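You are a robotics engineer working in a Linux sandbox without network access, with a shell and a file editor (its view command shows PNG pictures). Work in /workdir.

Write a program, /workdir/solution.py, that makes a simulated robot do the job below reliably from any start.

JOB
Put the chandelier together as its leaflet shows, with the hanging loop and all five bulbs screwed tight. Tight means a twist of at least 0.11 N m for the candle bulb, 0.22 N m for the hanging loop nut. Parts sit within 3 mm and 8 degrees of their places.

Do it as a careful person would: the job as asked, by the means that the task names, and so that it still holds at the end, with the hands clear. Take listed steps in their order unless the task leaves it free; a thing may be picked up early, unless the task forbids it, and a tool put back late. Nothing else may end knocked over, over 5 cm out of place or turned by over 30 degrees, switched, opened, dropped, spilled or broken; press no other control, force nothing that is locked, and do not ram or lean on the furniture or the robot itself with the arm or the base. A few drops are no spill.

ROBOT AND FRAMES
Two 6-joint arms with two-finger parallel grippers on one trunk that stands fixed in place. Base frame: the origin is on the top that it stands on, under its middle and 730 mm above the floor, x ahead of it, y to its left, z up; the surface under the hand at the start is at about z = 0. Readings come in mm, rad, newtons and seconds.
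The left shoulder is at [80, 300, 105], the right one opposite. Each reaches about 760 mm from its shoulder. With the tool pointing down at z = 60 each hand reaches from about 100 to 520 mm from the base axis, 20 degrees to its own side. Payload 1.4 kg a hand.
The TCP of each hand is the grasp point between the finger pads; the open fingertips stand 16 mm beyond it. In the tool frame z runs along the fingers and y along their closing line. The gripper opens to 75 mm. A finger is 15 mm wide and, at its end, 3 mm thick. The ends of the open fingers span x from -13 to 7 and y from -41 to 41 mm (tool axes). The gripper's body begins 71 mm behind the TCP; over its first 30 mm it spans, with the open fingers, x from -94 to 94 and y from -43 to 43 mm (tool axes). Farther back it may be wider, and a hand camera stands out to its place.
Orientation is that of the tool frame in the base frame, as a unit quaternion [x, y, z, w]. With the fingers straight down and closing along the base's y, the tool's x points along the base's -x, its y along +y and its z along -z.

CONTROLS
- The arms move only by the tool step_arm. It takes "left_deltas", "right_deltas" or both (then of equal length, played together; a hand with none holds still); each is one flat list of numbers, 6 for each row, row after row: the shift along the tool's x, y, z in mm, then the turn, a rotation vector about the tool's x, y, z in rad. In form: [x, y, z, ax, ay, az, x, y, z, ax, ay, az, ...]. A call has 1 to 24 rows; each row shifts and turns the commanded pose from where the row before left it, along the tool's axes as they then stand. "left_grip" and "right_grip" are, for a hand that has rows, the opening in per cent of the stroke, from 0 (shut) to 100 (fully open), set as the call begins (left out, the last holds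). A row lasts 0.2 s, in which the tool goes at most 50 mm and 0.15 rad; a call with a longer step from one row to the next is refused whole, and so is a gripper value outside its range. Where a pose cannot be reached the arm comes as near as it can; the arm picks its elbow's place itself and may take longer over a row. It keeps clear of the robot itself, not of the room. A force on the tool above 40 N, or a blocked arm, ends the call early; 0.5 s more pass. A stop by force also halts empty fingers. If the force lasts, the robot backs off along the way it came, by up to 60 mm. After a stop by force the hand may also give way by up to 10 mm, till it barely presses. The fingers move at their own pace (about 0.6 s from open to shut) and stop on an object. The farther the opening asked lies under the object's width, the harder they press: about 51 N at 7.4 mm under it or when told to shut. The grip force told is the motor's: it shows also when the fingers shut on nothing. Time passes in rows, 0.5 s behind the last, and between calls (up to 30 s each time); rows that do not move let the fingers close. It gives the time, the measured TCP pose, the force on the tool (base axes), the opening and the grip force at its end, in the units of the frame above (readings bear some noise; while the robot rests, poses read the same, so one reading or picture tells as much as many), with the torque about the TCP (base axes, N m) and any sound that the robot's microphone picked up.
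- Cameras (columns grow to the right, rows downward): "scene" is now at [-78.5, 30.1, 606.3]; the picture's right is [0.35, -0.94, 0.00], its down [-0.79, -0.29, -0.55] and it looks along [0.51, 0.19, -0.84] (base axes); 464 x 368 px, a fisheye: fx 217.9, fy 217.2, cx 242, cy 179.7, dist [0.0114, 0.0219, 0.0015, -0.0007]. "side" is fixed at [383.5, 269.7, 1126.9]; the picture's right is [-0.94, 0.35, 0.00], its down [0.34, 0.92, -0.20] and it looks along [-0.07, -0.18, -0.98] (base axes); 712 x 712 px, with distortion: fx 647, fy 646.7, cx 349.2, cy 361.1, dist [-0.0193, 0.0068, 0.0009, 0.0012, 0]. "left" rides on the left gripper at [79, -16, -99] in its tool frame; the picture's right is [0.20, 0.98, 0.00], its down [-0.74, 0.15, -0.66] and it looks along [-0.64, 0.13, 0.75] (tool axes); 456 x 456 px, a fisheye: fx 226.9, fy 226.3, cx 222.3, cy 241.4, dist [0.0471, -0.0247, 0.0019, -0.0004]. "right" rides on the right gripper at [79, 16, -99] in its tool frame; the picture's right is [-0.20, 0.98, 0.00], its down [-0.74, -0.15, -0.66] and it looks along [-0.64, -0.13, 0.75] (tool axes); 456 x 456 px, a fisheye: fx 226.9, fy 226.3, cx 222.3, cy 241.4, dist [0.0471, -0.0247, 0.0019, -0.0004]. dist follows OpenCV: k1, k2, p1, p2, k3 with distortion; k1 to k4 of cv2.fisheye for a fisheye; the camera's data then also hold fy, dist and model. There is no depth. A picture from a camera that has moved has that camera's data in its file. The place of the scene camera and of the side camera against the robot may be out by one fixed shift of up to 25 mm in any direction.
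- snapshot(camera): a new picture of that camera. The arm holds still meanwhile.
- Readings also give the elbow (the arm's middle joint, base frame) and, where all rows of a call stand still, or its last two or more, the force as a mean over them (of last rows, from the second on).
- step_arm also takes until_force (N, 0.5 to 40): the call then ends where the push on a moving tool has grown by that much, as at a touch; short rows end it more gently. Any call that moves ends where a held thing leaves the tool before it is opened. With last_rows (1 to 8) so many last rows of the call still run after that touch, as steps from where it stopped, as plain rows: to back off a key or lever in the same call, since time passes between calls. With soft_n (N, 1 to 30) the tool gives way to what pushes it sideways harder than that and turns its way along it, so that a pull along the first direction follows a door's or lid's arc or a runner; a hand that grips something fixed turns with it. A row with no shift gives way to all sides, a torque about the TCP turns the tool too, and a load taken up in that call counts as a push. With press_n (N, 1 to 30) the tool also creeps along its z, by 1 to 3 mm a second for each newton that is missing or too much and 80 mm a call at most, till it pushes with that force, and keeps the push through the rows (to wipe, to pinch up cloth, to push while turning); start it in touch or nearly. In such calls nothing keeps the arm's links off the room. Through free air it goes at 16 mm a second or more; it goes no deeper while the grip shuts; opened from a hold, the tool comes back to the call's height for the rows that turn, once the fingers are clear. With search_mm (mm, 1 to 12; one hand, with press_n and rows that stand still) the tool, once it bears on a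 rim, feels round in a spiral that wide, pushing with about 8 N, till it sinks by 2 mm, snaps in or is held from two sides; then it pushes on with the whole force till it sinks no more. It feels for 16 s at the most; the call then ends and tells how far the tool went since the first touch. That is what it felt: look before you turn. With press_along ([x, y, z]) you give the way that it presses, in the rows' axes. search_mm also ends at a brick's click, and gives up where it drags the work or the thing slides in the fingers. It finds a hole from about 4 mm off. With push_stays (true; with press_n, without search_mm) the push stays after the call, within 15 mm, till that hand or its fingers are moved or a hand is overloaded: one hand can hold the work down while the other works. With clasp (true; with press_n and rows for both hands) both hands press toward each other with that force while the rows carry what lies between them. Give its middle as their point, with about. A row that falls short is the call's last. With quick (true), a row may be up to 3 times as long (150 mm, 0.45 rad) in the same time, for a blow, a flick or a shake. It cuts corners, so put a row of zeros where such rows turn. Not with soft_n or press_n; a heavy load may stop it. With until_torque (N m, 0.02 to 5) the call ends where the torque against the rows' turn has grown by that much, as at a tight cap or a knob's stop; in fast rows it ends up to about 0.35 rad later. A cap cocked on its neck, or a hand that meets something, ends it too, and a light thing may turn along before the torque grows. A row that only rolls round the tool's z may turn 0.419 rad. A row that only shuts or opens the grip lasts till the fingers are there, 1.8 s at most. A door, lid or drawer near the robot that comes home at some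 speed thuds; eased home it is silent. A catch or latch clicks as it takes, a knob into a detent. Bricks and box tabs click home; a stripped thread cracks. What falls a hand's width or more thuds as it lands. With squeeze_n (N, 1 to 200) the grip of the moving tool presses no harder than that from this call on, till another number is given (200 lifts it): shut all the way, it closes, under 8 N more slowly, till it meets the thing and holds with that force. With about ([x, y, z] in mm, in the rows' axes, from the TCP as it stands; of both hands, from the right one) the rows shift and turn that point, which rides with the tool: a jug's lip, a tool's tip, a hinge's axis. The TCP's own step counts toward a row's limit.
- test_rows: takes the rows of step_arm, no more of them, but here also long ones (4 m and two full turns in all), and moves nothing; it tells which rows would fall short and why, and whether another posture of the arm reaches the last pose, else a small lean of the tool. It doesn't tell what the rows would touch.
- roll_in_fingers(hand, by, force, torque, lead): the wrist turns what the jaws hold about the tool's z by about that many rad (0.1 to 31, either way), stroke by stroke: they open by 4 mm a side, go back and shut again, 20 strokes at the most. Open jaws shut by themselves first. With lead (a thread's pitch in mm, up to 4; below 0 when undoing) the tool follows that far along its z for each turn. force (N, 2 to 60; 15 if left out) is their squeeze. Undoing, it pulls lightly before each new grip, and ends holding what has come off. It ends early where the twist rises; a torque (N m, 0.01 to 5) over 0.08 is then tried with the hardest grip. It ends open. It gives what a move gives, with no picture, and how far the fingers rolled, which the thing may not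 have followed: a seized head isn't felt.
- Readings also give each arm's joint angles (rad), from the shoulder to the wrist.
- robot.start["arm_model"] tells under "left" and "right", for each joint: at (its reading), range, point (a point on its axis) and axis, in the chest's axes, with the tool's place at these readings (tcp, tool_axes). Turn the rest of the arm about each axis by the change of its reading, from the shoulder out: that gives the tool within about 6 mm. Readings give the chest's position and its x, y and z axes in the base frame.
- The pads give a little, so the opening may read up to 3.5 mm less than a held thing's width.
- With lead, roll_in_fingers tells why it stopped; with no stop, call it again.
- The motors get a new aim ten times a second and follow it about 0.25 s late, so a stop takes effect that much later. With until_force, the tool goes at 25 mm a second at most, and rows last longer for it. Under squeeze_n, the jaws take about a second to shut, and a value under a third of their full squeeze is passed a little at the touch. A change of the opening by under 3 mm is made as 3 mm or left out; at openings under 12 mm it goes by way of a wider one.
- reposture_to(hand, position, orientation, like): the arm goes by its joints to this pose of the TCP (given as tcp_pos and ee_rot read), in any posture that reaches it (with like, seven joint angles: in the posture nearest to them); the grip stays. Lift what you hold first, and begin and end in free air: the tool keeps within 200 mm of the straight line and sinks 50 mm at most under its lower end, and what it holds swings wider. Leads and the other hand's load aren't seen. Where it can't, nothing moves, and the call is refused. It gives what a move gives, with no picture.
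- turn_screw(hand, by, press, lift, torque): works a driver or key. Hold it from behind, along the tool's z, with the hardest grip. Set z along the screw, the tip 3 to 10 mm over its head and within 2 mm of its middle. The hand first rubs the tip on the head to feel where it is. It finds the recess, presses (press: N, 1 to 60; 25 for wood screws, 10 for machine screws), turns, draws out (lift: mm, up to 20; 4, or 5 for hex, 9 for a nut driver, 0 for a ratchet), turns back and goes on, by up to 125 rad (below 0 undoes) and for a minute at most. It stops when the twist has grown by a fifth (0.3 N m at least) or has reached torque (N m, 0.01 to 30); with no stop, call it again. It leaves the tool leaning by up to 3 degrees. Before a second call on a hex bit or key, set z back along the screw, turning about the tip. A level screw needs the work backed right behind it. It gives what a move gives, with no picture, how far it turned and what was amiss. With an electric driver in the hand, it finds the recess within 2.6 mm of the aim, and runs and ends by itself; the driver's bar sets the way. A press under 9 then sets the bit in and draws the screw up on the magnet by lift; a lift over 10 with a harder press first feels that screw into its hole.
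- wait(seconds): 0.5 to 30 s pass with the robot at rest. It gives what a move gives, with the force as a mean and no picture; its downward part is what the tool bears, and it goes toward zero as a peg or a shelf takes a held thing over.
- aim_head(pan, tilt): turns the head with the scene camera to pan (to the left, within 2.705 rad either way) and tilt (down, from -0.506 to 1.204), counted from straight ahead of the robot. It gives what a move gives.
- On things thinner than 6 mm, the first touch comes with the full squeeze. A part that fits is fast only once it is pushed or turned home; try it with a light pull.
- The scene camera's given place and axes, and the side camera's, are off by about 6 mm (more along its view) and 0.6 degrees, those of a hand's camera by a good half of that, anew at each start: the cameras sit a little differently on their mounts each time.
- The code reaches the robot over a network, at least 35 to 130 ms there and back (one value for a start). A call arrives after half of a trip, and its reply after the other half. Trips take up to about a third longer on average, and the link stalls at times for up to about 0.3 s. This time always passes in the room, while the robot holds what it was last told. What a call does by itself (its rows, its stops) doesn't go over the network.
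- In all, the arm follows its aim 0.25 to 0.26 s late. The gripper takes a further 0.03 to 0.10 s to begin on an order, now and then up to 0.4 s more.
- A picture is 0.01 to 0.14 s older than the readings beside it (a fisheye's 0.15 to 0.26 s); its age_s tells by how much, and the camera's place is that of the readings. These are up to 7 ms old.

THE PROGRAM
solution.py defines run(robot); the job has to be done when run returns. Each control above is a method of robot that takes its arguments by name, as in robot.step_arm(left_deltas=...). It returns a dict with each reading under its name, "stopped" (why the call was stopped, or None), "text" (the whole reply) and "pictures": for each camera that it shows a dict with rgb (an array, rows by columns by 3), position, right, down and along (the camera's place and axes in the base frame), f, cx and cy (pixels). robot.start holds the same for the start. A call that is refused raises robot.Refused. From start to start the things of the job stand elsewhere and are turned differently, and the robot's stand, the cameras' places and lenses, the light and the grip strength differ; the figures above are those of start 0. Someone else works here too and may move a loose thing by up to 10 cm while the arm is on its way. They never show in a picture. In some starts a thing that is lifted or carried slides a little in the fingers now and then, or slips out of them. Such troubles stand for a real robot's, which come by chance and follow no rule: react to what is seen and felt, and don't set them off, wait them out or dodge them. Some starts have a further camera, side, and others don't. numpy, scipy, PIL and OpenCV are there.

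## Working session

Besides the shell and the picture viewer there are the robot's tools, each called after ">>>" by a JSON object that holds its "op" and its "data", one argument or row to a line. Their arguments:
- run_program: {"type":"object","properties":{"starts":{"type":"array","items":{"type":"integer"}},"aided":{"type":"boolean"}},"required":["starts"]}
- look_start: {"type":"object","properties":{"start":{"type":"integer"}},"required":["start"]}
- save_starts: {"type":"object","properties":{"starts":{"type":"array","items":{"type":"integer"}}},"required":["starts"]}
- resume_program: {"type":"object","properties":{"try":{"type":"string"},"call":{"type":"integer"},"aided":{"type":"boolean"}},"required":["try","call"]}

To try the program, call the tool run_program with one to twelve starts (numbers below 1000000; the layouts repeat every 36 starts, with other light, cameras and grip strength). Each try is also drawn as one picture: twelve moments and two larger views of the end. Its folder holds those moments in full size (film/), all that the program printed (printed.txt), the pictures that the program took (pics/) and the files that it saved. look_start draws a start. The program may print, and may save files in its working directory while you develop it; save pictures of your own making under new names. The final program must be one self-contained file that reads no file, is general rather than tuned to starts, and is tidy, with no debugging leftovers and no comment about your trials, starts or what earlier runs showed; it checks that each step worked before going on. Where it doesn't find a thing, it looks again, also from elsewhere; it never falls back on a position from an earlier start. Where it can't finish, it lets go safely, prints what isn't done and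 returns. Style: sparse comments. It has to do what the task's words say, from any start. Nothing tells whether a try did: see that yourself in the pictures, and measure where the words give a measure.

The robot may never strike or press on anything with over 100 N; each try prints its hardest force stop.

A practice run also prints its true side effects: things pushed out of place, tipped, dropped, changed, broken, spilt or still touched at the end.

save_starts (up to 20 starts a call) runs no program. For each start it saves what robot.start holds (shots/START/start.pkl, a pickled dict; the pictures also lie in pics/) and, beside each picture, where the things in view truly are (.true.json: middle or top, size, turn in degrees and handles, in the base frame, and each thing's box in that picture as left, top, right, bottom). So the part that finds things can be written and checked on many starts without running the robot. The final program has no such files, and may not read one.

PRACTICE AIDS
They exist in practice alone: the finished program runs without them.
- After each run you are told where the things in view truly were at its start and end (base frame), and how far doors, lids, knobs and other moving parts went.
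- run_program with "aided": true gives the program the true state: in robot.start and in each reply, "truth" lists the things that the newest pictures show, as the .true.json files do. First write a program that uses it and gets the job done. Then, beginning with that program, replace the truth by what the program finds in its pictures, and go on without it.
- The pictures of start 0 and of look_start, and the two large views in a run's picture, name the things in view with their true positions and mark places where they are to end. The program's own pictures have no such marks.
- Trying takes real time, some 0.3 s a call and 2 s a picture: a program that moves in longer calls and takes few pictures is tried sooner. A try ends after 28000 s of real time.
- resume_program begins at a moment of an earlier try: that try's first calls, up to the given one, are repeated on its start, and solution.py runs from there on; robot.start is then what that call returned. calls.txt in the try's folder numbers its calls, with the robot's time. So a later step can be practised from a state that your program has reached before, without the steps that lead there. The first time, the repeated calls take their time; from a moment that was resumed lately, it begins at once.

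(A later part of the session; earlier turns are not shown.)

```bash
cd /workdir && ls && wc -l src/*.py && cat src/g_arm.py
```

```text
dev
pics
runs
shots
solution.py
src
src_old
start0
view
   162 src/a_geometry.py
   229 src/b_shapes.py
    95 src/c_parts.py
   215 src/d_vision.py
   222 src/e_model.py
   213 src/f_search.py
   194 src/g_arm.py
   195 src/h_plan.py
   209 src/i_bench.py
   331 src/j_hands.py
    95 src/k_plan.py
   143 src/l_job.py
  2303 total


# ---------------------------------------------------------------- moving an arm

BAND = np.array([8.5, 6, 18, 21, 20, 13.5]) / 1000
BAND_PER_LOAD = np.array([0, 2.2, 0, 0, 0, 0]) / 1000
JITTER = np.array([0.9, 2, 2.2, 2, 1.7, 1.8]) / 1000
SUBSETS = np.array(list(itertools.product([0, 1], repeat=6)))
STROKE = 75.0
AMPLE = 30.0


class Stuck(Exception):
    """A step didn't work out."""


def gaps(centres, radii, things, table):
    """For each row of balls, the least room to the things and perhaps the table, up to AMPLE."""
    room = np.minimum(centres[..., 2] - radii + (2 if table else 999), AMPLE)
    low, high = centres.min(1) - radii.max(), centres.max(1) + radii.max()
    for thing in things:
        centre, reach = thing.centre, thing.shape.radius + thing.margin + AMPLE
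        rows = np.flatnonzero(norm(np.clip(centre, low, high) - centre, axis=1) < reach)
        i, j = np.nonzero(((centres[rows] - centre) ** 2).sum(-1) < (reach + radii) ** 2)
        if len(i):
            i = rows[i]
            room[i, j] = np.minimum(room[i, j], thing.distance(centres[i, j]) - radii[j] - thing.margin)
    return room.min(1)


def placed(poses, balls):
    return balls[:, :3] @ np.swapaxes(poses[:, :3, :3], 1, 2) + poses[:, None, :3, 3]


def between(waypoints, step=0.03):
    """Postures close together along straight joint moves."""
    waypoints = np.array(waypoints)
    k, t = spread(abs(np.diff(waypoints, axis=0)).max(1), step)
    return np.vstack([waypoints[k] + t[:, None] * (waypoints[k + 1] - waypoints[k]), waypoints[-1]])


class Arm(ArmModel):
    """An arm that is led by its joints, each of which trails its aim by a dead band."""

    def __init__(self, robot, side):
        super().__init__(side, EYE)
        self.robot, self.reply = robot, robot.start
        self.aim, self.band, self.unsure = self.told_joints(), BAND.copy(), np.zeros(6, bool)
        self.read(robot.start)
        tool = shift(robot.start[side + "_tcp_pos"])
        tool[:3, :3] = Rotation.from_quat(robot.start[side + "_ee_rot"]).as_matrix()
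        self.told_mount = inverse(tool) @ View(robot.start["pictures"][side]).told
        self.woods, self.grip, self.squeeze = [], STROKE, 200

    def told_joints(self):
        q = np.array(self.reply[self.side + "_joint angles"])[[0, 1, 3, 4, 5, 6]] - np.r_[0, 0, 1, 1, 1, 0] * np.pi / 2
        return q * ([-1, 1, 1, 1, 1, 1] if self.side == "left" else [1, 1, 1, 1, -1, -1])

    def read(self, reply):
        self.reply = reply
        self.q, self.opening = self.told_joints(), reply[self.side + "_gripper_width"]
        self.strain = np.clip((self.aim - self.q) / 0.012, -1, 1)

    def snap(self):
        view = View(self.robot.snapshot(camera=self.side)["pictures"][self.side])
        self.q = solve_joints(self.side, view.told @ inverse(self.told_mount))[0]
        view.side, view.state = self.side, (self.q, self.strain, self.opening)
        return view

    def clearance(self, qs, things, opening=None, cargo=(), table=True):
        """The room in each posture. Cargo is points that ride on the tool."""
        qs = np.reshape(qs, (-1, 6))
        hand = hand_balls(self.side, self.opening if opening is None else opening)
        hand = np.vstack([hand, np.insert(np.reshape(cargo, (-1, 3)), 3, 0, axis=1)])
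        out = [np.zeros(0)]
        for first in range(0, len(qs), 500):
            poses = self.base @ np.array(link_poses(self.side, qs[first:first + 500]))
            groups = [(poses[6], hand)] + [(poses[k], np.array(b, float)) for k, b in LINK_BALLS.items()]
            centres = np.concatenate([placed(*g) for g in groups], 1)
            room = gaps(centres, np.concatenate([b[:, 3] for _, b in groups]), things, table)
            own = UPPER_ARM.distance(placed(inverse(poses[1]) @ poses[6], hand[::-3])) - hand[::-3, 3]
            out.append(np.minimum(room, own.min(1) - 15))
        return np.concatenate(out)

    def play(self, aims, **options):
        """Runs rows through these aims. Tells whether they ran to their end."""
        for first in range(0, len(aims), 24):
            poses = forward(self.side, [self.aim, *aims[first:first + 24]])
            rows = [untwist(T) for T in inverse(poses[:-1]) @ poses[1:]]
            reply = self.robot.step_arm(**{self.side + "_deltas": np.concatenate(rows).tolist()}, **options)
            self.aim = np.array(aims[first:first + 24][-1])
            self.read(reply)
            if reply["stopped"] or "out of reach" in reply["text"] or abs(self.aim - self.q).max() > 0.15:
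                self.aim, self.unsure = self.q.copy(), np.ones(6, bool)
                return False
        return True

    def move(self, postures, speed=40.0, free=True, **options):
        """Goes through true postures at speed mm a row. In free air it learns the dead bands."""
        aims, last, lag = [self.aim], self.posture, (self.aim - self.q) * (speed < 25)
        for goal in postures:
            way = np.sign(goal - last) * (abs(goal - last) > 1e-6)
            for q, slack in [(last, 0.75)] * (speed < 25) + [(goal, 1)]:
                band = self.band + BAND_PER_LOAD * abs(load(self.side, q))
                lead = np.clip(lag * way, band, band + 0.008) * slack
                aim = np.clip(q - self.deviation(q, way) + way * lead, LOW - 0.025, HIGH + 0.025)
                aims.append(np.where((aim - aims[-1]) * way > 0, aim, aims[-1]) if slack < 1 else
                            np.where(way, aim, aims[-1]))
            far, last = abs(goal - last) > 0.01, goal
            lag = lag * ~far
        fine = np.vstack([self.aim, between(aims, 0.01)])
        poses = forward(self.side, fine)
        shifts = norm(np.diff(poses[:, :3, 3], axis=0), axis=1)
        turns = norm(np.diff(poses[:, :3, :3], axis=0), axis=(1, 2)) / np.sqrt(2)
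        time = np.r_[0, np.cumsum(np.maximum(shifts / speed, turns / min(0.135, speed / 100)) + 1e-9)]
        pace = np.ones(int(np.ceil(time[-1])))
        if len(pace) > 2:
            pace = np.r_[0.3, 0.7, pace[2:], 0.7, 0.3]
        ticks = np.cumsum(pace) / pace.sum() * time[-1]
        rows = np.stack([np.interp(ticks, time, joint) for joint in fine.T], 1)
        done = self.play([*rows, rows[-1]], **options)
        if done and free:
            surplus = (self.aim - self.q - way * band) * abs(way)
            found = surplus * (far & self.unsure)
            surplus = np.clip(np.where(far | (surplus * way > 0.006), surplus - found, 0), -0.02, 0.02)
            self.aim, self.unsure = self.aim - found - 0.5 * surplus, self.unsure & ~far
            self.band = np.clip(self.band + 0.12 * surplus * way, 0.4 * BAND - 0.002, 1.6 * BAND + 0.004)
        return done

    def line(self, goal):
        """Postures that take the tool straight to the goal pose."""
        start = self.tool
        way = offset(start, goal)
        count = int(max(norm(way[:3]) / 15, norm(way[3:]) / 0.1)) + 1
        qs, room = self.joints(np.array([nudged(start, way * (k + 1) / count) for k in range(count)]))
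        if room.min() < -0.03:
            raise Stuck("out of reach")
        return qs

    def adjust(self, point, error, tolerance, free=True):
        """Shifts and turns a point of the tool by error, with as few joints as will do."""
        J = about(self.tool[:3, 3], point) @ jacobian(self.side, self.posture) / np.array(tolerance)[:, None]
        wish = error / tolerance
        A = J * SUBSETS[:, None]
        steps = np.linalg.solve(np.swapaxes(A, 1, 2) @ A + 100 * np.eye(6), (wish @ A)[..., None])[..., 0]
        scatter = JITTER * np.where(steps * self.strain < 0, 2, 1) * SUBSETS
        cost = ((steps @ J.T - wish) ** 2).sum(1) + scatter ** 2 @ (J ** 2).sum(0)
        step = steps[cost.argmin()]
        if step.any():
            self.move([self.posture + step], 12, free)
        return step.any()

    def set_grip(self, opening, squeeze=200):
        self.grip, self.squeeze = opening, squeeze
        self.play([self.aim], squeeze_n=squeeze, **{self.side + "_grip": 100 * opening / STROKE})

    def route(self, goal, things, cargo=(), opening=None):
        """Waypoints to a posture that keep clear of things, or None."""
        start = self.posture
        ends = self.clearance([start, goal], things, opening, cargo)

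        def is_clear(waypoints, berth):
            for step in (0.25, 0.025):
                qs = between(waypoints, step)
                away = np.stack([abs(qs - start).max(1), abs(qs - goal).max(1)], 1)
                if (self.clearance(qs, things, opening, cargo) < np.minimum((ends - 2 + 60 * away).min(1), berth)).any():
                    return False
            return True

        def lifted(q, count):
            T = forward(self.side, q)
            ups = [nudged(T, np.r_[RANDOM.normal(0, 50, 2), RANDOM.uniform(20, 260), RANDOM.normal(0, 0.35, 3)])
                   for _ in range(count)]
            qs, room = solve_joints(self.side, np.array(ups), self.errors[ZERO])
            qs = qs[room > 0.03]
            return list(qs[self.clearance(qs, things, opening, cargo) > 12])

        def length(waypoints):
            return abs(np.diff(waypoints, axis=0) * [1.5, 1.5, 1.2, 1, 0.8, 0.7]).max(1).sum()

        for berth, count in ((20, 40), (12, 120), (6, 300)):
            if is_clear([start, goal], berth):
                return [goal]
            first, last = lifted(start, count), lifted(goal, count)
            vias = first + last + lifted((start + goal) / 2, count)
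            for via in sorted(vias, key=lambda v: length([start, v, goal]))[:count // 2]:
                if is_clear([start, via, goal], berth):
                    return [via, goal]
            first = [v for v in first[:count // 4] if is_clear([start, v], berth)]
            last = [v for v in last[:count // 4] if is_clear([v, goal], berth)]
            for a, b in sorted(itertools.product(first, last), key=lambda p: length([start, *p, goal]))[:count // 2]:
                if is_clear([a, b], berth):
                    return [a, b, goal]
        return None
```

```bash
cd /workdir && cat src/j_hands.py
```

```text
# ---------------------------------------------------------------- taking, placing and screwing

STANDOFF = 42.0
FINE = np.array([0.35, 0.35, 1.0, 0.012, 0.012, 0.1])
COARSE = np.array([0.7, 0.7, 0.7, 0.03, 0.03, 0.03])

# How far aside a part may be when it is let into its seat.
LEEWAY = {"cup": 0.5, "sleeve": 0.5, "loop": 0.6, "bulb": 1.2}

# Per screwed kind: the height of the grip for turning, the lead per rad, and for tightening
# the squeeze, the twist, and how far the hand bears down to keep the frame from turning along.
Thread = namedtuple("Thread", "grip lead squeeze twist press")
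THREADS = {"bulb": Thread(43, 0.38, 30, 0.16, 0), "loop": Thread(19, 0.24, 50, 0.3, 8)}
NEARLY_HOME = 1.2


class Hands(Bench):

    def slide(self, arm, tool, speed=15.0, free=True):
        """Takes the tool straight to a pose."""
        line = arm.line(tool)
        self.make_room(arm, line, 2)
        done = arm.move(line, speed, free)
        self.est.set()
        if not done:
            raise Stuck("the arm was stopped")

    def settle(self, part):
        """Stands a part exactly upright on the top under it if it nearly is. Tells whether it was."""
        points = apply(part.pose, SKINS[part.kind])
        over = on_board(self.board, points)
        ground = BOARD_TOP * over.any()
        if part.kind == "cup" and abs(points[:, 2].min() - ground - 8) < 3:
            ground += 8
        if abs(part.axis[2]) < 0.994 or over.any() != over.all() or abs(points[:, 2].min() - ground) > 4:
            return False
        axis = UP * np.sign(part.axis[2])
        part.pose = moved(part, part.pose, np.r_[0, 0, 0, np.cross(part.axis, axis)])
        part.pose = shift(0, 0, ground - apply(part.pose, SKINS[part.kind])[:, 2].min()) @ part.pose
        return True

    def close_in(self, arm, goal):
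        """Corrects the open hand's pose by sight for as long as that helps. goal() gives the pose."""
        last = np.inf
        for _ in range(4):
            self.look(arm)
            error = offset(arm.tool, goal())
            size = norm(error / COARSE)
            note("grasp error", error)
            if size < 2.2 or 4.5 > size > 0.85 * last or not arm.adjust(arm.tool[:3, 3], error, COARSE, False):
                break
            last = size

    def take(self, pick):
        """Picks a part up."""
        arm, part, est, grips = pick.arm, pick.part, self.est, GRIPS[pick.part.kind]
        part.pose = pick.pose
        est.follow(None)
        self.go(arm, shift(STANDOFF * pick.way_in) @ pick.pose @ pick.hold, pick.opening)
        est.follow(part, None, *(((2.5, 2.5, 0.5), 0.01) if self.settle(part) else (2.5, 0.1)))
        for distance in (14, 0):
            if not self.look(arm):
                raise Stuck(f"the {part.kind} isn't where it was")
            note("take", distance, offset(pick.pose, part.pose))
            pick.pose = part.pose
            if distance and not pick.find_ways(self.things()):
                raise Stuck("no room to grip")
            self.slide(arm, shift(distance * pick.way_in) @ part.pose @ pick.hold, free=distance > 0)
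        self.close_in(arm, lambda: part.pose @ pick.hold)
        arm.set_grip(0, grips.squeeze)
        note("width", arm.opening, pick.width)
        if abs(arm.opening - pick.width + 1) > 4:
            raise Stuck("the grip missed")
        self.loose.remove(part)
        part.pose = shift(-arm.tool[:3, 1] * apply(inverse(arm.tool) @ part.pose, part.shape.centre)[1]) @ part.pose
        est.follow(part, arm.side, 1.0, 0.06)
        self.slide(arm, shift(STANDOFF * pick.way_up) @ arm.tool)
        self.check_hold(arm, [arm])
        note("in hand", untwist(inverse(pick.hold) @ inverse(part.pose) @ arm.tool))

    def holds(self, arm):
        return self.est.holder == arm.side and arm.opening > GRIPS[self.est.part.kind].widths.min() - 10

    def check_hold(self, arm, eyes):
        if not any([self.look(eye) for eye in eyes]) or not self.holds(arm):
            raise Stuck(f"the {self.est.part.kind} has slipped")

    def let_go(self, arm, opening):
        """Opens the fingers and draws them back."""
        arm.set_grip(opening)
        way, _ = way_out(arm, arm.tool, self.things(), opening)
        self.slide(arm, shift(STANDOFF * way) @ arm.tool, 20)

    def watch(self, arm, target, tools):
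        """Posts the other camera where it sees what this arm's own can't. Gives the arms that then see the target."""
        other = self.other(arm)
        sight = target - (tools[0] @ arm.mount)[:3, 3]
        things = self.things() + [t for q in arm.joints(np.array(tools))[0] for t in arm.body(q, 8)]
        tool = vantage(other, target, unit(np.cross(UP, sight)), things + arm.body(margin=8))
        route = tool is not None and other.route(other.joints(tool)[0], self.things(other))
        if not route:
            self.park(other)
            return [arm]
        if norm(offset(other.tool, tool)) > 1:
            other.move(route)
        note("watch", norm(target - (tool @ other.mount)[:3, 3]))
        return [other, arm]

    def misfit(self, goal):
        """The shift and turn that bring the followed part to a pose, apart from a turn about its axis."""
        part = self.est.part
        return np.r_[goal[:3, 3] - part.pose[:3, 3], np.cross(part.axis, goal[:3, 2])]

    def height(self, seat):
        return -self.misfit(seat.pose())[2]

    def bring(self, arm, goal, speed, free):
        """Takes the held part straight to a pose."""
        part = self.est.part
        self.slide(arm, nudged(part.pose, self.misfit(goal)) @ inverse(part.pose) @ arm.tool, speed, free)

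    def enter(self, arm, eyes, seat):
        """Lines the held part up with the mouth of its seat and lets it in."""
        est, pushes, tries, dither = self.est, 0, 0, EYE
        for _ in range(36):
            self.check_hold(arm, eyes)
            error = self.misfit(dither @ seat.mouth)
            height, aside, lean = -error[2], norm(error[:2]), norm(error[3:])
            note("enter", error[:3], error[3:5] * 1000, est.x[72:75])
            if height < (-1.3 if seat.screwed else -2.3) and aside < 2.5:
                return
            tries += height < 5
            lined_up = height < 5 and aside < LEEWAY.get(seat.kind, 0.9) + 0.05 * tries and lean < 0.035 + 0.004 * tries
            if pushes == 1 or lined_up and not pushes:
                pushes += 1
                self.bring(arm, dither @ seat.pose(seat.depth - 5.5), 8, False)
                est.doubt_part(0.5, 0.03)
                est.doubt(self.frame, 0.5)
                continue
            if pushes:
                pushes, tries, dither = 0, 0, shift(*RANDOM.normal(0, 0.3, 2), 0)
            if height > 12:
                self.bring(arm, seat.pose(seat.depth + 7), 15, True)
            else:
                goal = dither @ seat.pose(seat.depth + np.clip(height, 2, 3))
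                tries += 3 * (not arm.adjust(est.part.pose[:3, 3], self.misfit(goal), FINE, height > 1.5))
            est.doubt_part(0.05, 0.002)
            est.doubt(self.frame, 0.02)
        raise Stuck("it doesn't go in")

    def put_on(self, arm, seat):
        """Carries the held part to its seat and lowers it; gives the arms that watch."""
        est, part = self.est, self.est.part
        hold = inverse(part.pose) @ arm.tool
        cost, release = (x[0] for x in seat_efforts(arm, seat, hold[None], arm.opening + 2, self.things()))
        k = cost.argmin()
        if cost[k] == np.inf:
            raise Stuck("it is held the wrong way")
        tools = [seat.pose(height) @ HEADINGS[k] @ hold for height in (seat.depth + 20, release[k])]
        note("put on", cost[k], "release", release[k])
        self.go(arm, tools[0])
        est.doubt_part(0.4, 0.02)
        eyes = self.watch(arm, seat.mouth[:3, 3], tools) if seat.base is self.frame else [arm]
        if not seat.depth:
            self.check_hold(arm, eyes)
            self.bring(arm, seat.pose(-1), 8, False)
            return eyes
        self.enter(arm, eyes, seat)
        height = seat.depth
        while height > release[k] + 2 and not seat.screwed:
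            height = max(release[k], height - 45)
            self.bring(arm, seat.pose(height), 10, False)
            est.doubt_part(0.5, 0.03)
            est.doubt(self.frame, 1.0)
            seen = [self.look(eye) for eye in eyes]
            note("lower", height, self.misfit(seat.pose(height)) * [1, 1, 1, 1e3, 1e3, 0], seen, est.x[72:75])
        return eyes

    def put_down(self, arm, rest):
        est, part = self.est, self.est.part
        self.put_on(arm, rest)
        est.follow(None)
        self.loose.append(part)
        self.let_go(arm, widened(arm.opening + 2, WIDE))
        est.follow(part, None, 2.5, 0.15)
        if not self.look(arm):
            raise Stuck(f"the {part.kind} has rolled away")
        note("put down", offset(rest.pose(), part.pose))
        est.follow(None)

    def mount(self, arm, seat):
        """Puts the held part on the frame and sees that it has come home."""
        est, part = self.est, self.est.part
        eyes = self.put_on(arm, seat)
        if seat.screwed:
            return self.screw(arm, seat)
        est.follow(None)
        self.fix(part, seat)
        self.let_go(arm, widened(arm.opening + 2, NARROW + 2))
        del est.mounted[part]
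        est.doubt(self.frame, 1.0)
        est.follow(part, "frame", (0.6, 0.6, 1.5), 0.03)
        seen = [self.look(eye) for eye in eyes]
        note("seated", self.misfit(seat.pose()), seen)
        if not any(seen) or norm(self.misfit(seat.pose())[:3]) > 2.8:
            raise Stuck("it hasn't come home")
        est.follow(None)
        self.fix(part, seat)

    def fix(self, part, seat):
        local = inverse(seat.pose()) @ part.pose
        self.est.mounted[part] = seat.local @ turn(2, np.arctan2(local[1, 0], local[0, 0]))
        self.est.set()

    def swings(self, arm, seat, tilts, headings):
        """Tool poses for turning the followed part."""
        return seat.pose(max(self.height(seat), 0)) @ turn(2, headings) @ hold_at(THREADS[seat.kind].grip, tilts)

    def best_swing(self, arm, seat):
        """The longest clockwise stroke that an arm has on the followed part: its angle, tilt and first heading."""
        tilts, headings = np.radians(np.arange(20, 76, 5)), np.arange(72) * np.pi / 36
        tools = self.swings(arm, seat, tilts[:, None], headings)
        cost = effort(arm, tools, self.things() + self.other(arm).body(self.parking(self.other(arm))), 52)
        angles = swing_counts(cost < 4) * np.pi / 36
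        if seat.kind == "loop":
            # The fingers have to meet either the nut or both sides of the ring.
            angles[abs(abs(tools[..., :3, 1] @ self.est.part.pose[:3, 0]) - 0.56) < 0.23] = 0
        i, j = np.unravel_index((angles - 0.02 * np.minimum(cost, 99) - 0.1 * abs(tilts[:, None] - 0.85)).argmax(), cost.shape)
        return angles[i, j], tilts[i], headings[j]

    def regrip(self, arm, seat, may_swap):
        """Takes a new hold for turning; gives the arm that has it."""
        est, opening = self.est, 54
        options = {a: self.best_swing(a, seat) for a in self.arms.values() if a is arm or may_swap}
        new = max(options, key=lambda a: options[a][0] * (1.35 if a is arm else 1))
        angle, tilt, heading = options[new]
        note("regrip", new.side, np.degrees(options[new]))
        if angle < 0.3:
            raise Stuck("no room to turn it")
        way = None
        if arm:
            arm.set_grip(opening)
            now = inverse(seat.pose()) @ arm.tool
            first = np.arctan2(-now[2, 0], -now[2, 2]), heading - (heading - np.arctan2(-now[0, 1], now[1, 1]) + 1.5) % (2 * np.pi) + 1.5
            way = self.swings(arm, seat, *np.linspace(first, (tilt, heading), 20).T)
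        if new is arm and effort(arm, way[2:], self.things(arm), opening).max() < np.inf:
            arm.move(arm.joints(way)[0], 13)
        else:
            tool = self.swings(new, seat, tilt, heading)
            self.loose.append(est.part)
            try:
                if arm:
                    self.let_go(arm, opening)
                self.park(self.other(new))
                way, _ = way_out(new, tool, self.things(), opening)
                self.go(new, shift(STANDOFF * way) @ tool, opening)
            finally:
                self.loose.remove(est.part)
            for distance in (14, 0):
                self.look(new)
                self.slide(new, shift(distance * way) @ self.swings(new, seat, tilt, heading))
        est.doubt(self.frame, 0.5)
        est.doubt_part(0.2, 0.02)
        self.close_in(new, lambda: self.swings(new, seat, tilt, heading))
        new.set_grip(0, self.squeeze(seat))
        note("width", new.opening)
        if new.opening < 15:
            raise Stuck(f"the {seat.kind} has come off")
        return new

    def squeeze(self, seat):
        return THREADS[seat.kind].squeeze if self.height(seat) < 3 else GRIPS[seat.kind].squeeze

    def room_to_turn(self, arm, seat):
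        axis, angles = seat.pose(), np.arange(1, 40) * 0.08
        cost = effort(arm, axis @ turn(2, -angles) @ inverse(axis) @ arm.tool, self.things(arm), arm.opening + 4)
        return 0.08 * np.argmax(np.r_[cost, 99] > 6)

    def stroke(self, arm, seat, angle, speed, sink, steer, **options):
        """Turns the gripped part clockwise. Gives whether it went all the way, and how far the frame came along."""
        est, part, start, before = self.est, self.est.part, arm.tool, self.frame.pose
        share, axis, lead = np.linspace(0, 1, int(angle / 0.12) + 2)[1:], seat.pose(), THREADS[seat.kind].lead
        drift = np.outer(share, steer - lead * angle * UP) - sink * UP
        tools = shift(drift) @ axis @ turn(2, -angle * share) @ inverse(axis) @ start
        done = arm.move(arm.joints(tools)[0], speed, False, **options)
        turned = -offset(start, arm.tool)[5]
        part.pose = shift(0, 0, -np.clip(self.height(seat), 0, lead * max(turned, 0))) @ part.pose @ turn(2, -turned)
        est.follow(part, "frame", (0.25, 0.25, 0.4), (0.012, 0.012, 0.15))
        est.doubt(self.frame, 3.0)
        seen = self.look(arm)
        dragged = -offset(before, self.frame.pose)[5]
        note("stroke", done, "%.0f/%.0f" % (np.degrees(turned), np.degrees(angle)), "height", self.height(seat), "dragged",
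             np.degrees(dragged), seen, self.misfit(seat.pose())[:2], est.x[72:75], arm.reply[arm.side + "_moment"][2], arm.opening)
        return done, dragged

    def screw(self, arm, seat):
        """Turns the followed part home and tightens it. arm holds it, if any does."""
        est, part, thread = self.est, self.est.part, THREADS[seat.kind]
        est.follow(part, "frame", 0.4, 0.03)
        if arm:
            self.park(self.other(arm))
        if self.stand is None:
            self.stand = self.frame.pose
        first, total, resisted = self.height(seat), 0.0, False
        while True:
            room = self.room_to_turn(arm, seat) if arm else 0
            if room < 0.25:
                arm = self.regrip(arm, seat, arm is None or total > 2.5)
                room = max(self.room_to_turn(arm, seat), 0.25)
            height, counted = self.height(seat), first - thread.lead * total
            if counted < height - 5:
                raise Stuck("the thread doesn't take")
            free = (np.clip(counted, height - 1.5, height) - NEARLY_HOME) / thread.lead
            if free > 0.3:
                # The soft arm drags the frame about, so each stroke leans back toward where it stood.
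                angle, strayed = min(room, free), offset(self.stand @ seat.local, seat.pose())[:3]
                self.stroke(arm, seat, angle, 13, 0.5 if total else 1.5, -strayed * angle / max(4, norm(strayed) / 2.5))
            else:
                if arm.squeeze < self.squeeze(seat):
                    arm.set_grip(0, self.squeeze(seat))
                angle = 0.12 if resisted else min(room, 0.33)
                done, dragged = self.stroke(arm, seat, angle, 3, thread.press, 0, until_torque=thread.twist)
                if dragged > 0.05 or resisted and not done:
                    break
                resisted = not done
            total += angle
        est.follow(None)
        self.fix(part, seat)
        self.let_go(arm, 54)
```

```bash
cd /workdir && cat src/l_job.py src/k_plan.py
```

```text
# ---------------------------------------------------------------- the job

ATTEMPTS = 4
INSPECTED = ("foot", "vase", "ball", "neck", "loop")


class Job(Hands):

    def seats(self):
        """The places of the parts, in the leaflet's order."""
        out, z = [], HUB_TOP
        for kind in INSPECTED:
            out.append(Seat(kind, self.frame, shift(0, 0, z), STEM_TOP - z))
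            z += SKINS[kind][:, 2].max()
        spots = [apply(turn(2, k * 0.4 * np.pi), (ARM_SPAN, 0, 0)) for k in range(5)]
        spots.sort(key=lambda p: -apply(self.frame.pose, p)[0])
        for kind, z in (("cup", COLLAR_TOP), ("sleeve", COLLAR_TOP + 2.7), ("bulb", SOCKET_TOP - 11)):
            out += [Seat(kind, self.frame, shift(x, y, z), SOCKET_TOP - z) for x, y, _ in spots]
        return out

    def close_ups(self, target):
        """Two pictures of a spot from different sides."""
        self.est.follow(None)
        arm, views = self.arms["left" if target[1] > 0 else "right"], []
        self.park(self.other(arm))
        for side in (-0.8, 0.8):
            across = apply(turn(2, side), unit((target - shoulder(arm.side)) * [1, 1, 0]))
            tool = vantage(arm, target + 10 * UP, across, self.things(arm), (120, 160, 220), (0.7, 1.2, 2))
            if tool is not None:
                self.go(arm, tool, STROKE)
                views.append(self.snap(arm))
                self.track(views[-1])
        return views

    def inspect(self, part):
        """Makes out from close by how a part lies."""
        views, others = self.close_ups(part.centre), self.things(without=part)
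        if not views:
            return
        score, found = best_fit(part.kind, [part.pose] + all_attitudes(part), views, others)
        note("inspect", part.kind, score, offset(part.pose, found.pose), np.degrees(np.arccos(found.axis[2])))
        if score < 0.2:
            self.loose.remove(part)
            raise Stuck(f"the {part.kind} isn't where it was")
        part.pose = found.pose

    def take_stock(self):
        """Looks over the work top anew for the parts that aren't on the frame."""
        self.est.follow(None)
        views = list(self.survey_views(LOW_VIEWS + FAR_VIEWS, 1.0))
        self.recall(views)
        self.find_loose(views, True)

    def find_on(self, seat):
        """Looks whether a part is on its seat already, and if so follows it."""
        views = self.close_ups(apply(seat.pose(), SHAPES[seat.kind].centre))
        spins = turn(2, np.arange(4 if seat.kind == "loop" else 1) * np.pi / 4)
        poses = [seat.pose(height) @ R for height in np.arange(0, seat.depth, 7) for R in spins]
        score, part = best_fit(seat.kind, poses, views, self.things())
        note("find on", score, offset(seat.pose(), part.pose))
        if score > 0.25 and norm(offset(seat.pose(), part.pose)[:2]) < 4:
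            self.est.follow(part, "frame", 0.5, 0.02)
            return part
        return None

    def free_hands(self):
        """Puts down what is held and takes both hands out of the way."""
        est = self.est
        for arm in self.arms.values():
            if self.holds(arm):
                self.set_aside(arm)
        est.follow(None)
        for arm in self.arms.values():
            opening = max(arm.opening, min(arm.opening + 14, STROKE), 40)
            if arm.clearance(arm.posture, self.things(), opening)[0] < 20 or arm.grip == 0:
                self.let_go(arm, opening)
        for arm in self.arms.values():
            self.park(arm)

    def set_aside(self, arm):
        part = self.est.part
        hold = inverse(part.pose) @ arm.tool
        rests = {rest: seat_efforts(arm, rest, hold[None], arm.opening + 2, self.things())[0].min()
                 for rest in Planner(self).rests(part)}
        self.slide(arm, shift(0, 0, 15) @ arm.tool, 10, False)
        self.put_down(arm, min(rests, key=rests.get))

    def next_pick(self, seat, detours):
        parts = [p for p in self.loose if p.kind == seat.kind]
        if not parts:
            raise Stuck(f"no {seat.kind} in sight")
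        if seat.kind in INSPECTED:
            self.inspect(parts[0])
        for depth in (0, 3, 6):
            self.allow_touch(depth)
            if pick := Planner(self).choose(seat, detours):
                note("PICK", pick.part.kind, pick.arm.side, pick.cost, "direct" if pick.seat is seat else "relay", depth,
                     pick.part.centre, np.degrees(np.arctan2(-pick.hold[2, 0], -pick.hold[2, 2])))
                return pick
        raise Stuck("no way to grip it and put it on")

    def fetch(self, seat):
        """Gets a part onto a seat, by way of other places if need be."""
        for detours in (True, True, True, False, False):
            try:
                pick = self.next_pick(seat, detours)
                self.take(pick)
            finally:
                self.allow_touch(0)
            if pick.seat is seat:
                return self.mount(pick.arm, seat)
            self.put_down(pick.arm, pick.seat)
        raise Stuck("no good grip")

    def fill(self, seat):
        """Tells whether the seat could be filled."""
        for attempt in range(ATTEMPTS):
            try:
                if attempt:
                    self.free_hands()
                    if part := self.find_on(seat):
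                        self.finish(part, seat)
                        return True
                    self.take_stock()
                self.fetch(seat)
                return True
            except Stuck as trouble:
                print(f"{seat.kind}: {trouble}")
                note("TROUBLE", trouble)
        return False

    def finish(self, part, seat):
        """Brings home a part that is on its seat already."""
        if seat.screwed:
            return self.screw(None, seat)
        if self.height(seat) > 2.8:
            self.est.follow(None)
            self.loose.append(part)
            return self.fetch(seat)
        self.est.follow(None)
        self.fix(part, seat)


# ---------------------------------------------------------------- what to take next

EASY, DETOUR = 4.5, 2.5


class Planner:
    """Works out the next pick toward filling a seat."""

    def __init__(self, bench):
        self.bench, self.arms, self.things = bench, list(bench.arms.values()), bench.things()

    def without(self, part):
        return [t for t in self.things if t is not part]

    def rests(self, part, shun=None):
        """Free places to put a part down, in each way that it can rest."""
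        board, things = self.bench.board, self.without(part)
        spots = np.mgrid[180:561:20, -500:501:20, :1].reshape(3, -1).T.astype(float)
        high = on_board(board, spots, -45)
        spots[high, 2] = BOARD_TOP
        spots = spots[high | ~on_board(board, spots, 55) & on_board(board, spots, (200, 0))]
        others = [t for t in things + [shun] * bool(shun) if t.kind != "slab"]
        room = np.min([t.distance(spots + h * UP) for t in others for h in (10, 60)], 0)
        room = np.minimum(room, 110) - 0.02 * norm(spots - part.centre, axis=1)
        out = []
        for _ in range(8):
            spot = spots[room.argmax()]
            if room.max() < 50:
                break
            room[norm(spots - spot, axis=1) < 110] = 0
            for T, headings in attitudes(part.kind, False):
                count = 12 if T[2, 2] < 0.5 else min(len(headings), 4)
                out += [Seat(part.kind, board, inverse(board.pose) @ shift(spot) @ R @ T)
                        for R in turn(2, np.arange(count) * (np.pi / 6 if count > 4 else np.pi / 4))]
        if part.kind == "bulb":
            holders = [Seat("bulb", board, shift(x, y, HOLDER_TOP - 11), 11) for x, y in PEGS[0][1]]
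            out += [seat for seat in holders if all(t.distance(seat.pose(25)[:3, 3]) > 25 for t in self.bench.loose)]
        return out

    def taking(self, arm, kind, pose, things, onward):
        """The cost of each grip on a part at this pose, with what follows."""
        costs = [pick_efforts(arm, kind, T, things, onward < np.inf)[0].min(1) for T in flips(kind, pose)]
        return np.min(costs, 0) + onward

    def first_grips(self, part, things):
        return {arm: self.taking(arm, part.kind, part.pose, things, 0 * GRIPS[part.kind].costs) for arm in self.arms}

    def relay(self, part, onwards=None, shun=None):
        """The best way to put a part down elsewhere, given what each grip will cost from there."""
        kind, things, grips = part.kind, self.without(part), GRIPS[part.kind]
        first, options = self.first_grips(part, self.things), []
        for rest in self.rests(part, shun) if min(map(min, first.values())) < np.inf else []:
            lying = things + [Thing(part.shape, rest.pose())]
            later = min(self.taking(arm, kind, rest.pose(), lying, onward).min()
                        for arm, onward in onwards.items()) if onwards else 0
            for arm, cost in first.items():
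                if later + cost.min() < min((o[0] for o in options), default=np.inf) + 1:
                    placing = seat_efforts(arm, rest, grips.poses, grips.widths, things, cost[:, None] < np.inf)[0]
                    placing = placing.min(1) + later + 0.5 * (rest.local[2, 2] < 0.5)
                    options.append(((cost + placing).min(), arm, rest, placing))
        for cost, arm, rest, placing in sorted(options, key=lambda o: o[0])[:6]:
            if cost < np.inf and (pick := best_pick(arm, part, rest, self.things, placing)):
                pick.cost += DETOUR
                return pick
        return None

    def blocker(self, part):
        """The neighbour that is most in the way of gripping a part, if any is."""
        def cost_without(gone):
            return min(30, *map(min, self.first_grips(part, [t for t in self.things if t not in gone]).values()))

        gaps = {t: t.distance(apply(part.pose, SKINS[part.kind])).min() for t in self.bench.loose if t is not part}
        near = sorted((t for t in gaps if gaps[t] < 80), key=gaps.get)
        return min(near, key=lambda t: cost_without([t])) if cost_without(near) < cost_without([]) - 3 else None

    def choose(self, seat, detours):
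        """A pick for this seat; or, if that isn't easy, one that makes it easier. None if there is none."""
        parts, grips = [p for p in self.bench.loose if p.kind == seat.kind], GRIPS[seat.kind]
        onwards = {arm: seat_efforts(arm, seat, grips.poses, grips.widths, self.things)[0].min(1) for arm in self.arms}
        easy = min(map(min, onwards.values())) + EASY
        if easy == np.inf:
            return None
        best = cheapest(best_pick(arm, part, seat, self.things, onwards[arm]) for arm in self.arms for part in parts)
        if best and (best.cost < easy or not detours):
            return best
        for part in sorted(parts, key=lambda p: min(map(min, self.first_grips(p, self.things).values()))):
            best = cheapest([best, self.relay(part, onwards)])
            if best and best.cost < easy + DETOUR:
                return best
        for part in [best.part] if best else parts:
            if (other := self.blocker(part)) and (pick := self.relay(other, shun=part)):
                return pick if not best or pick.cost + 2 < best.cost else best
        return best
```

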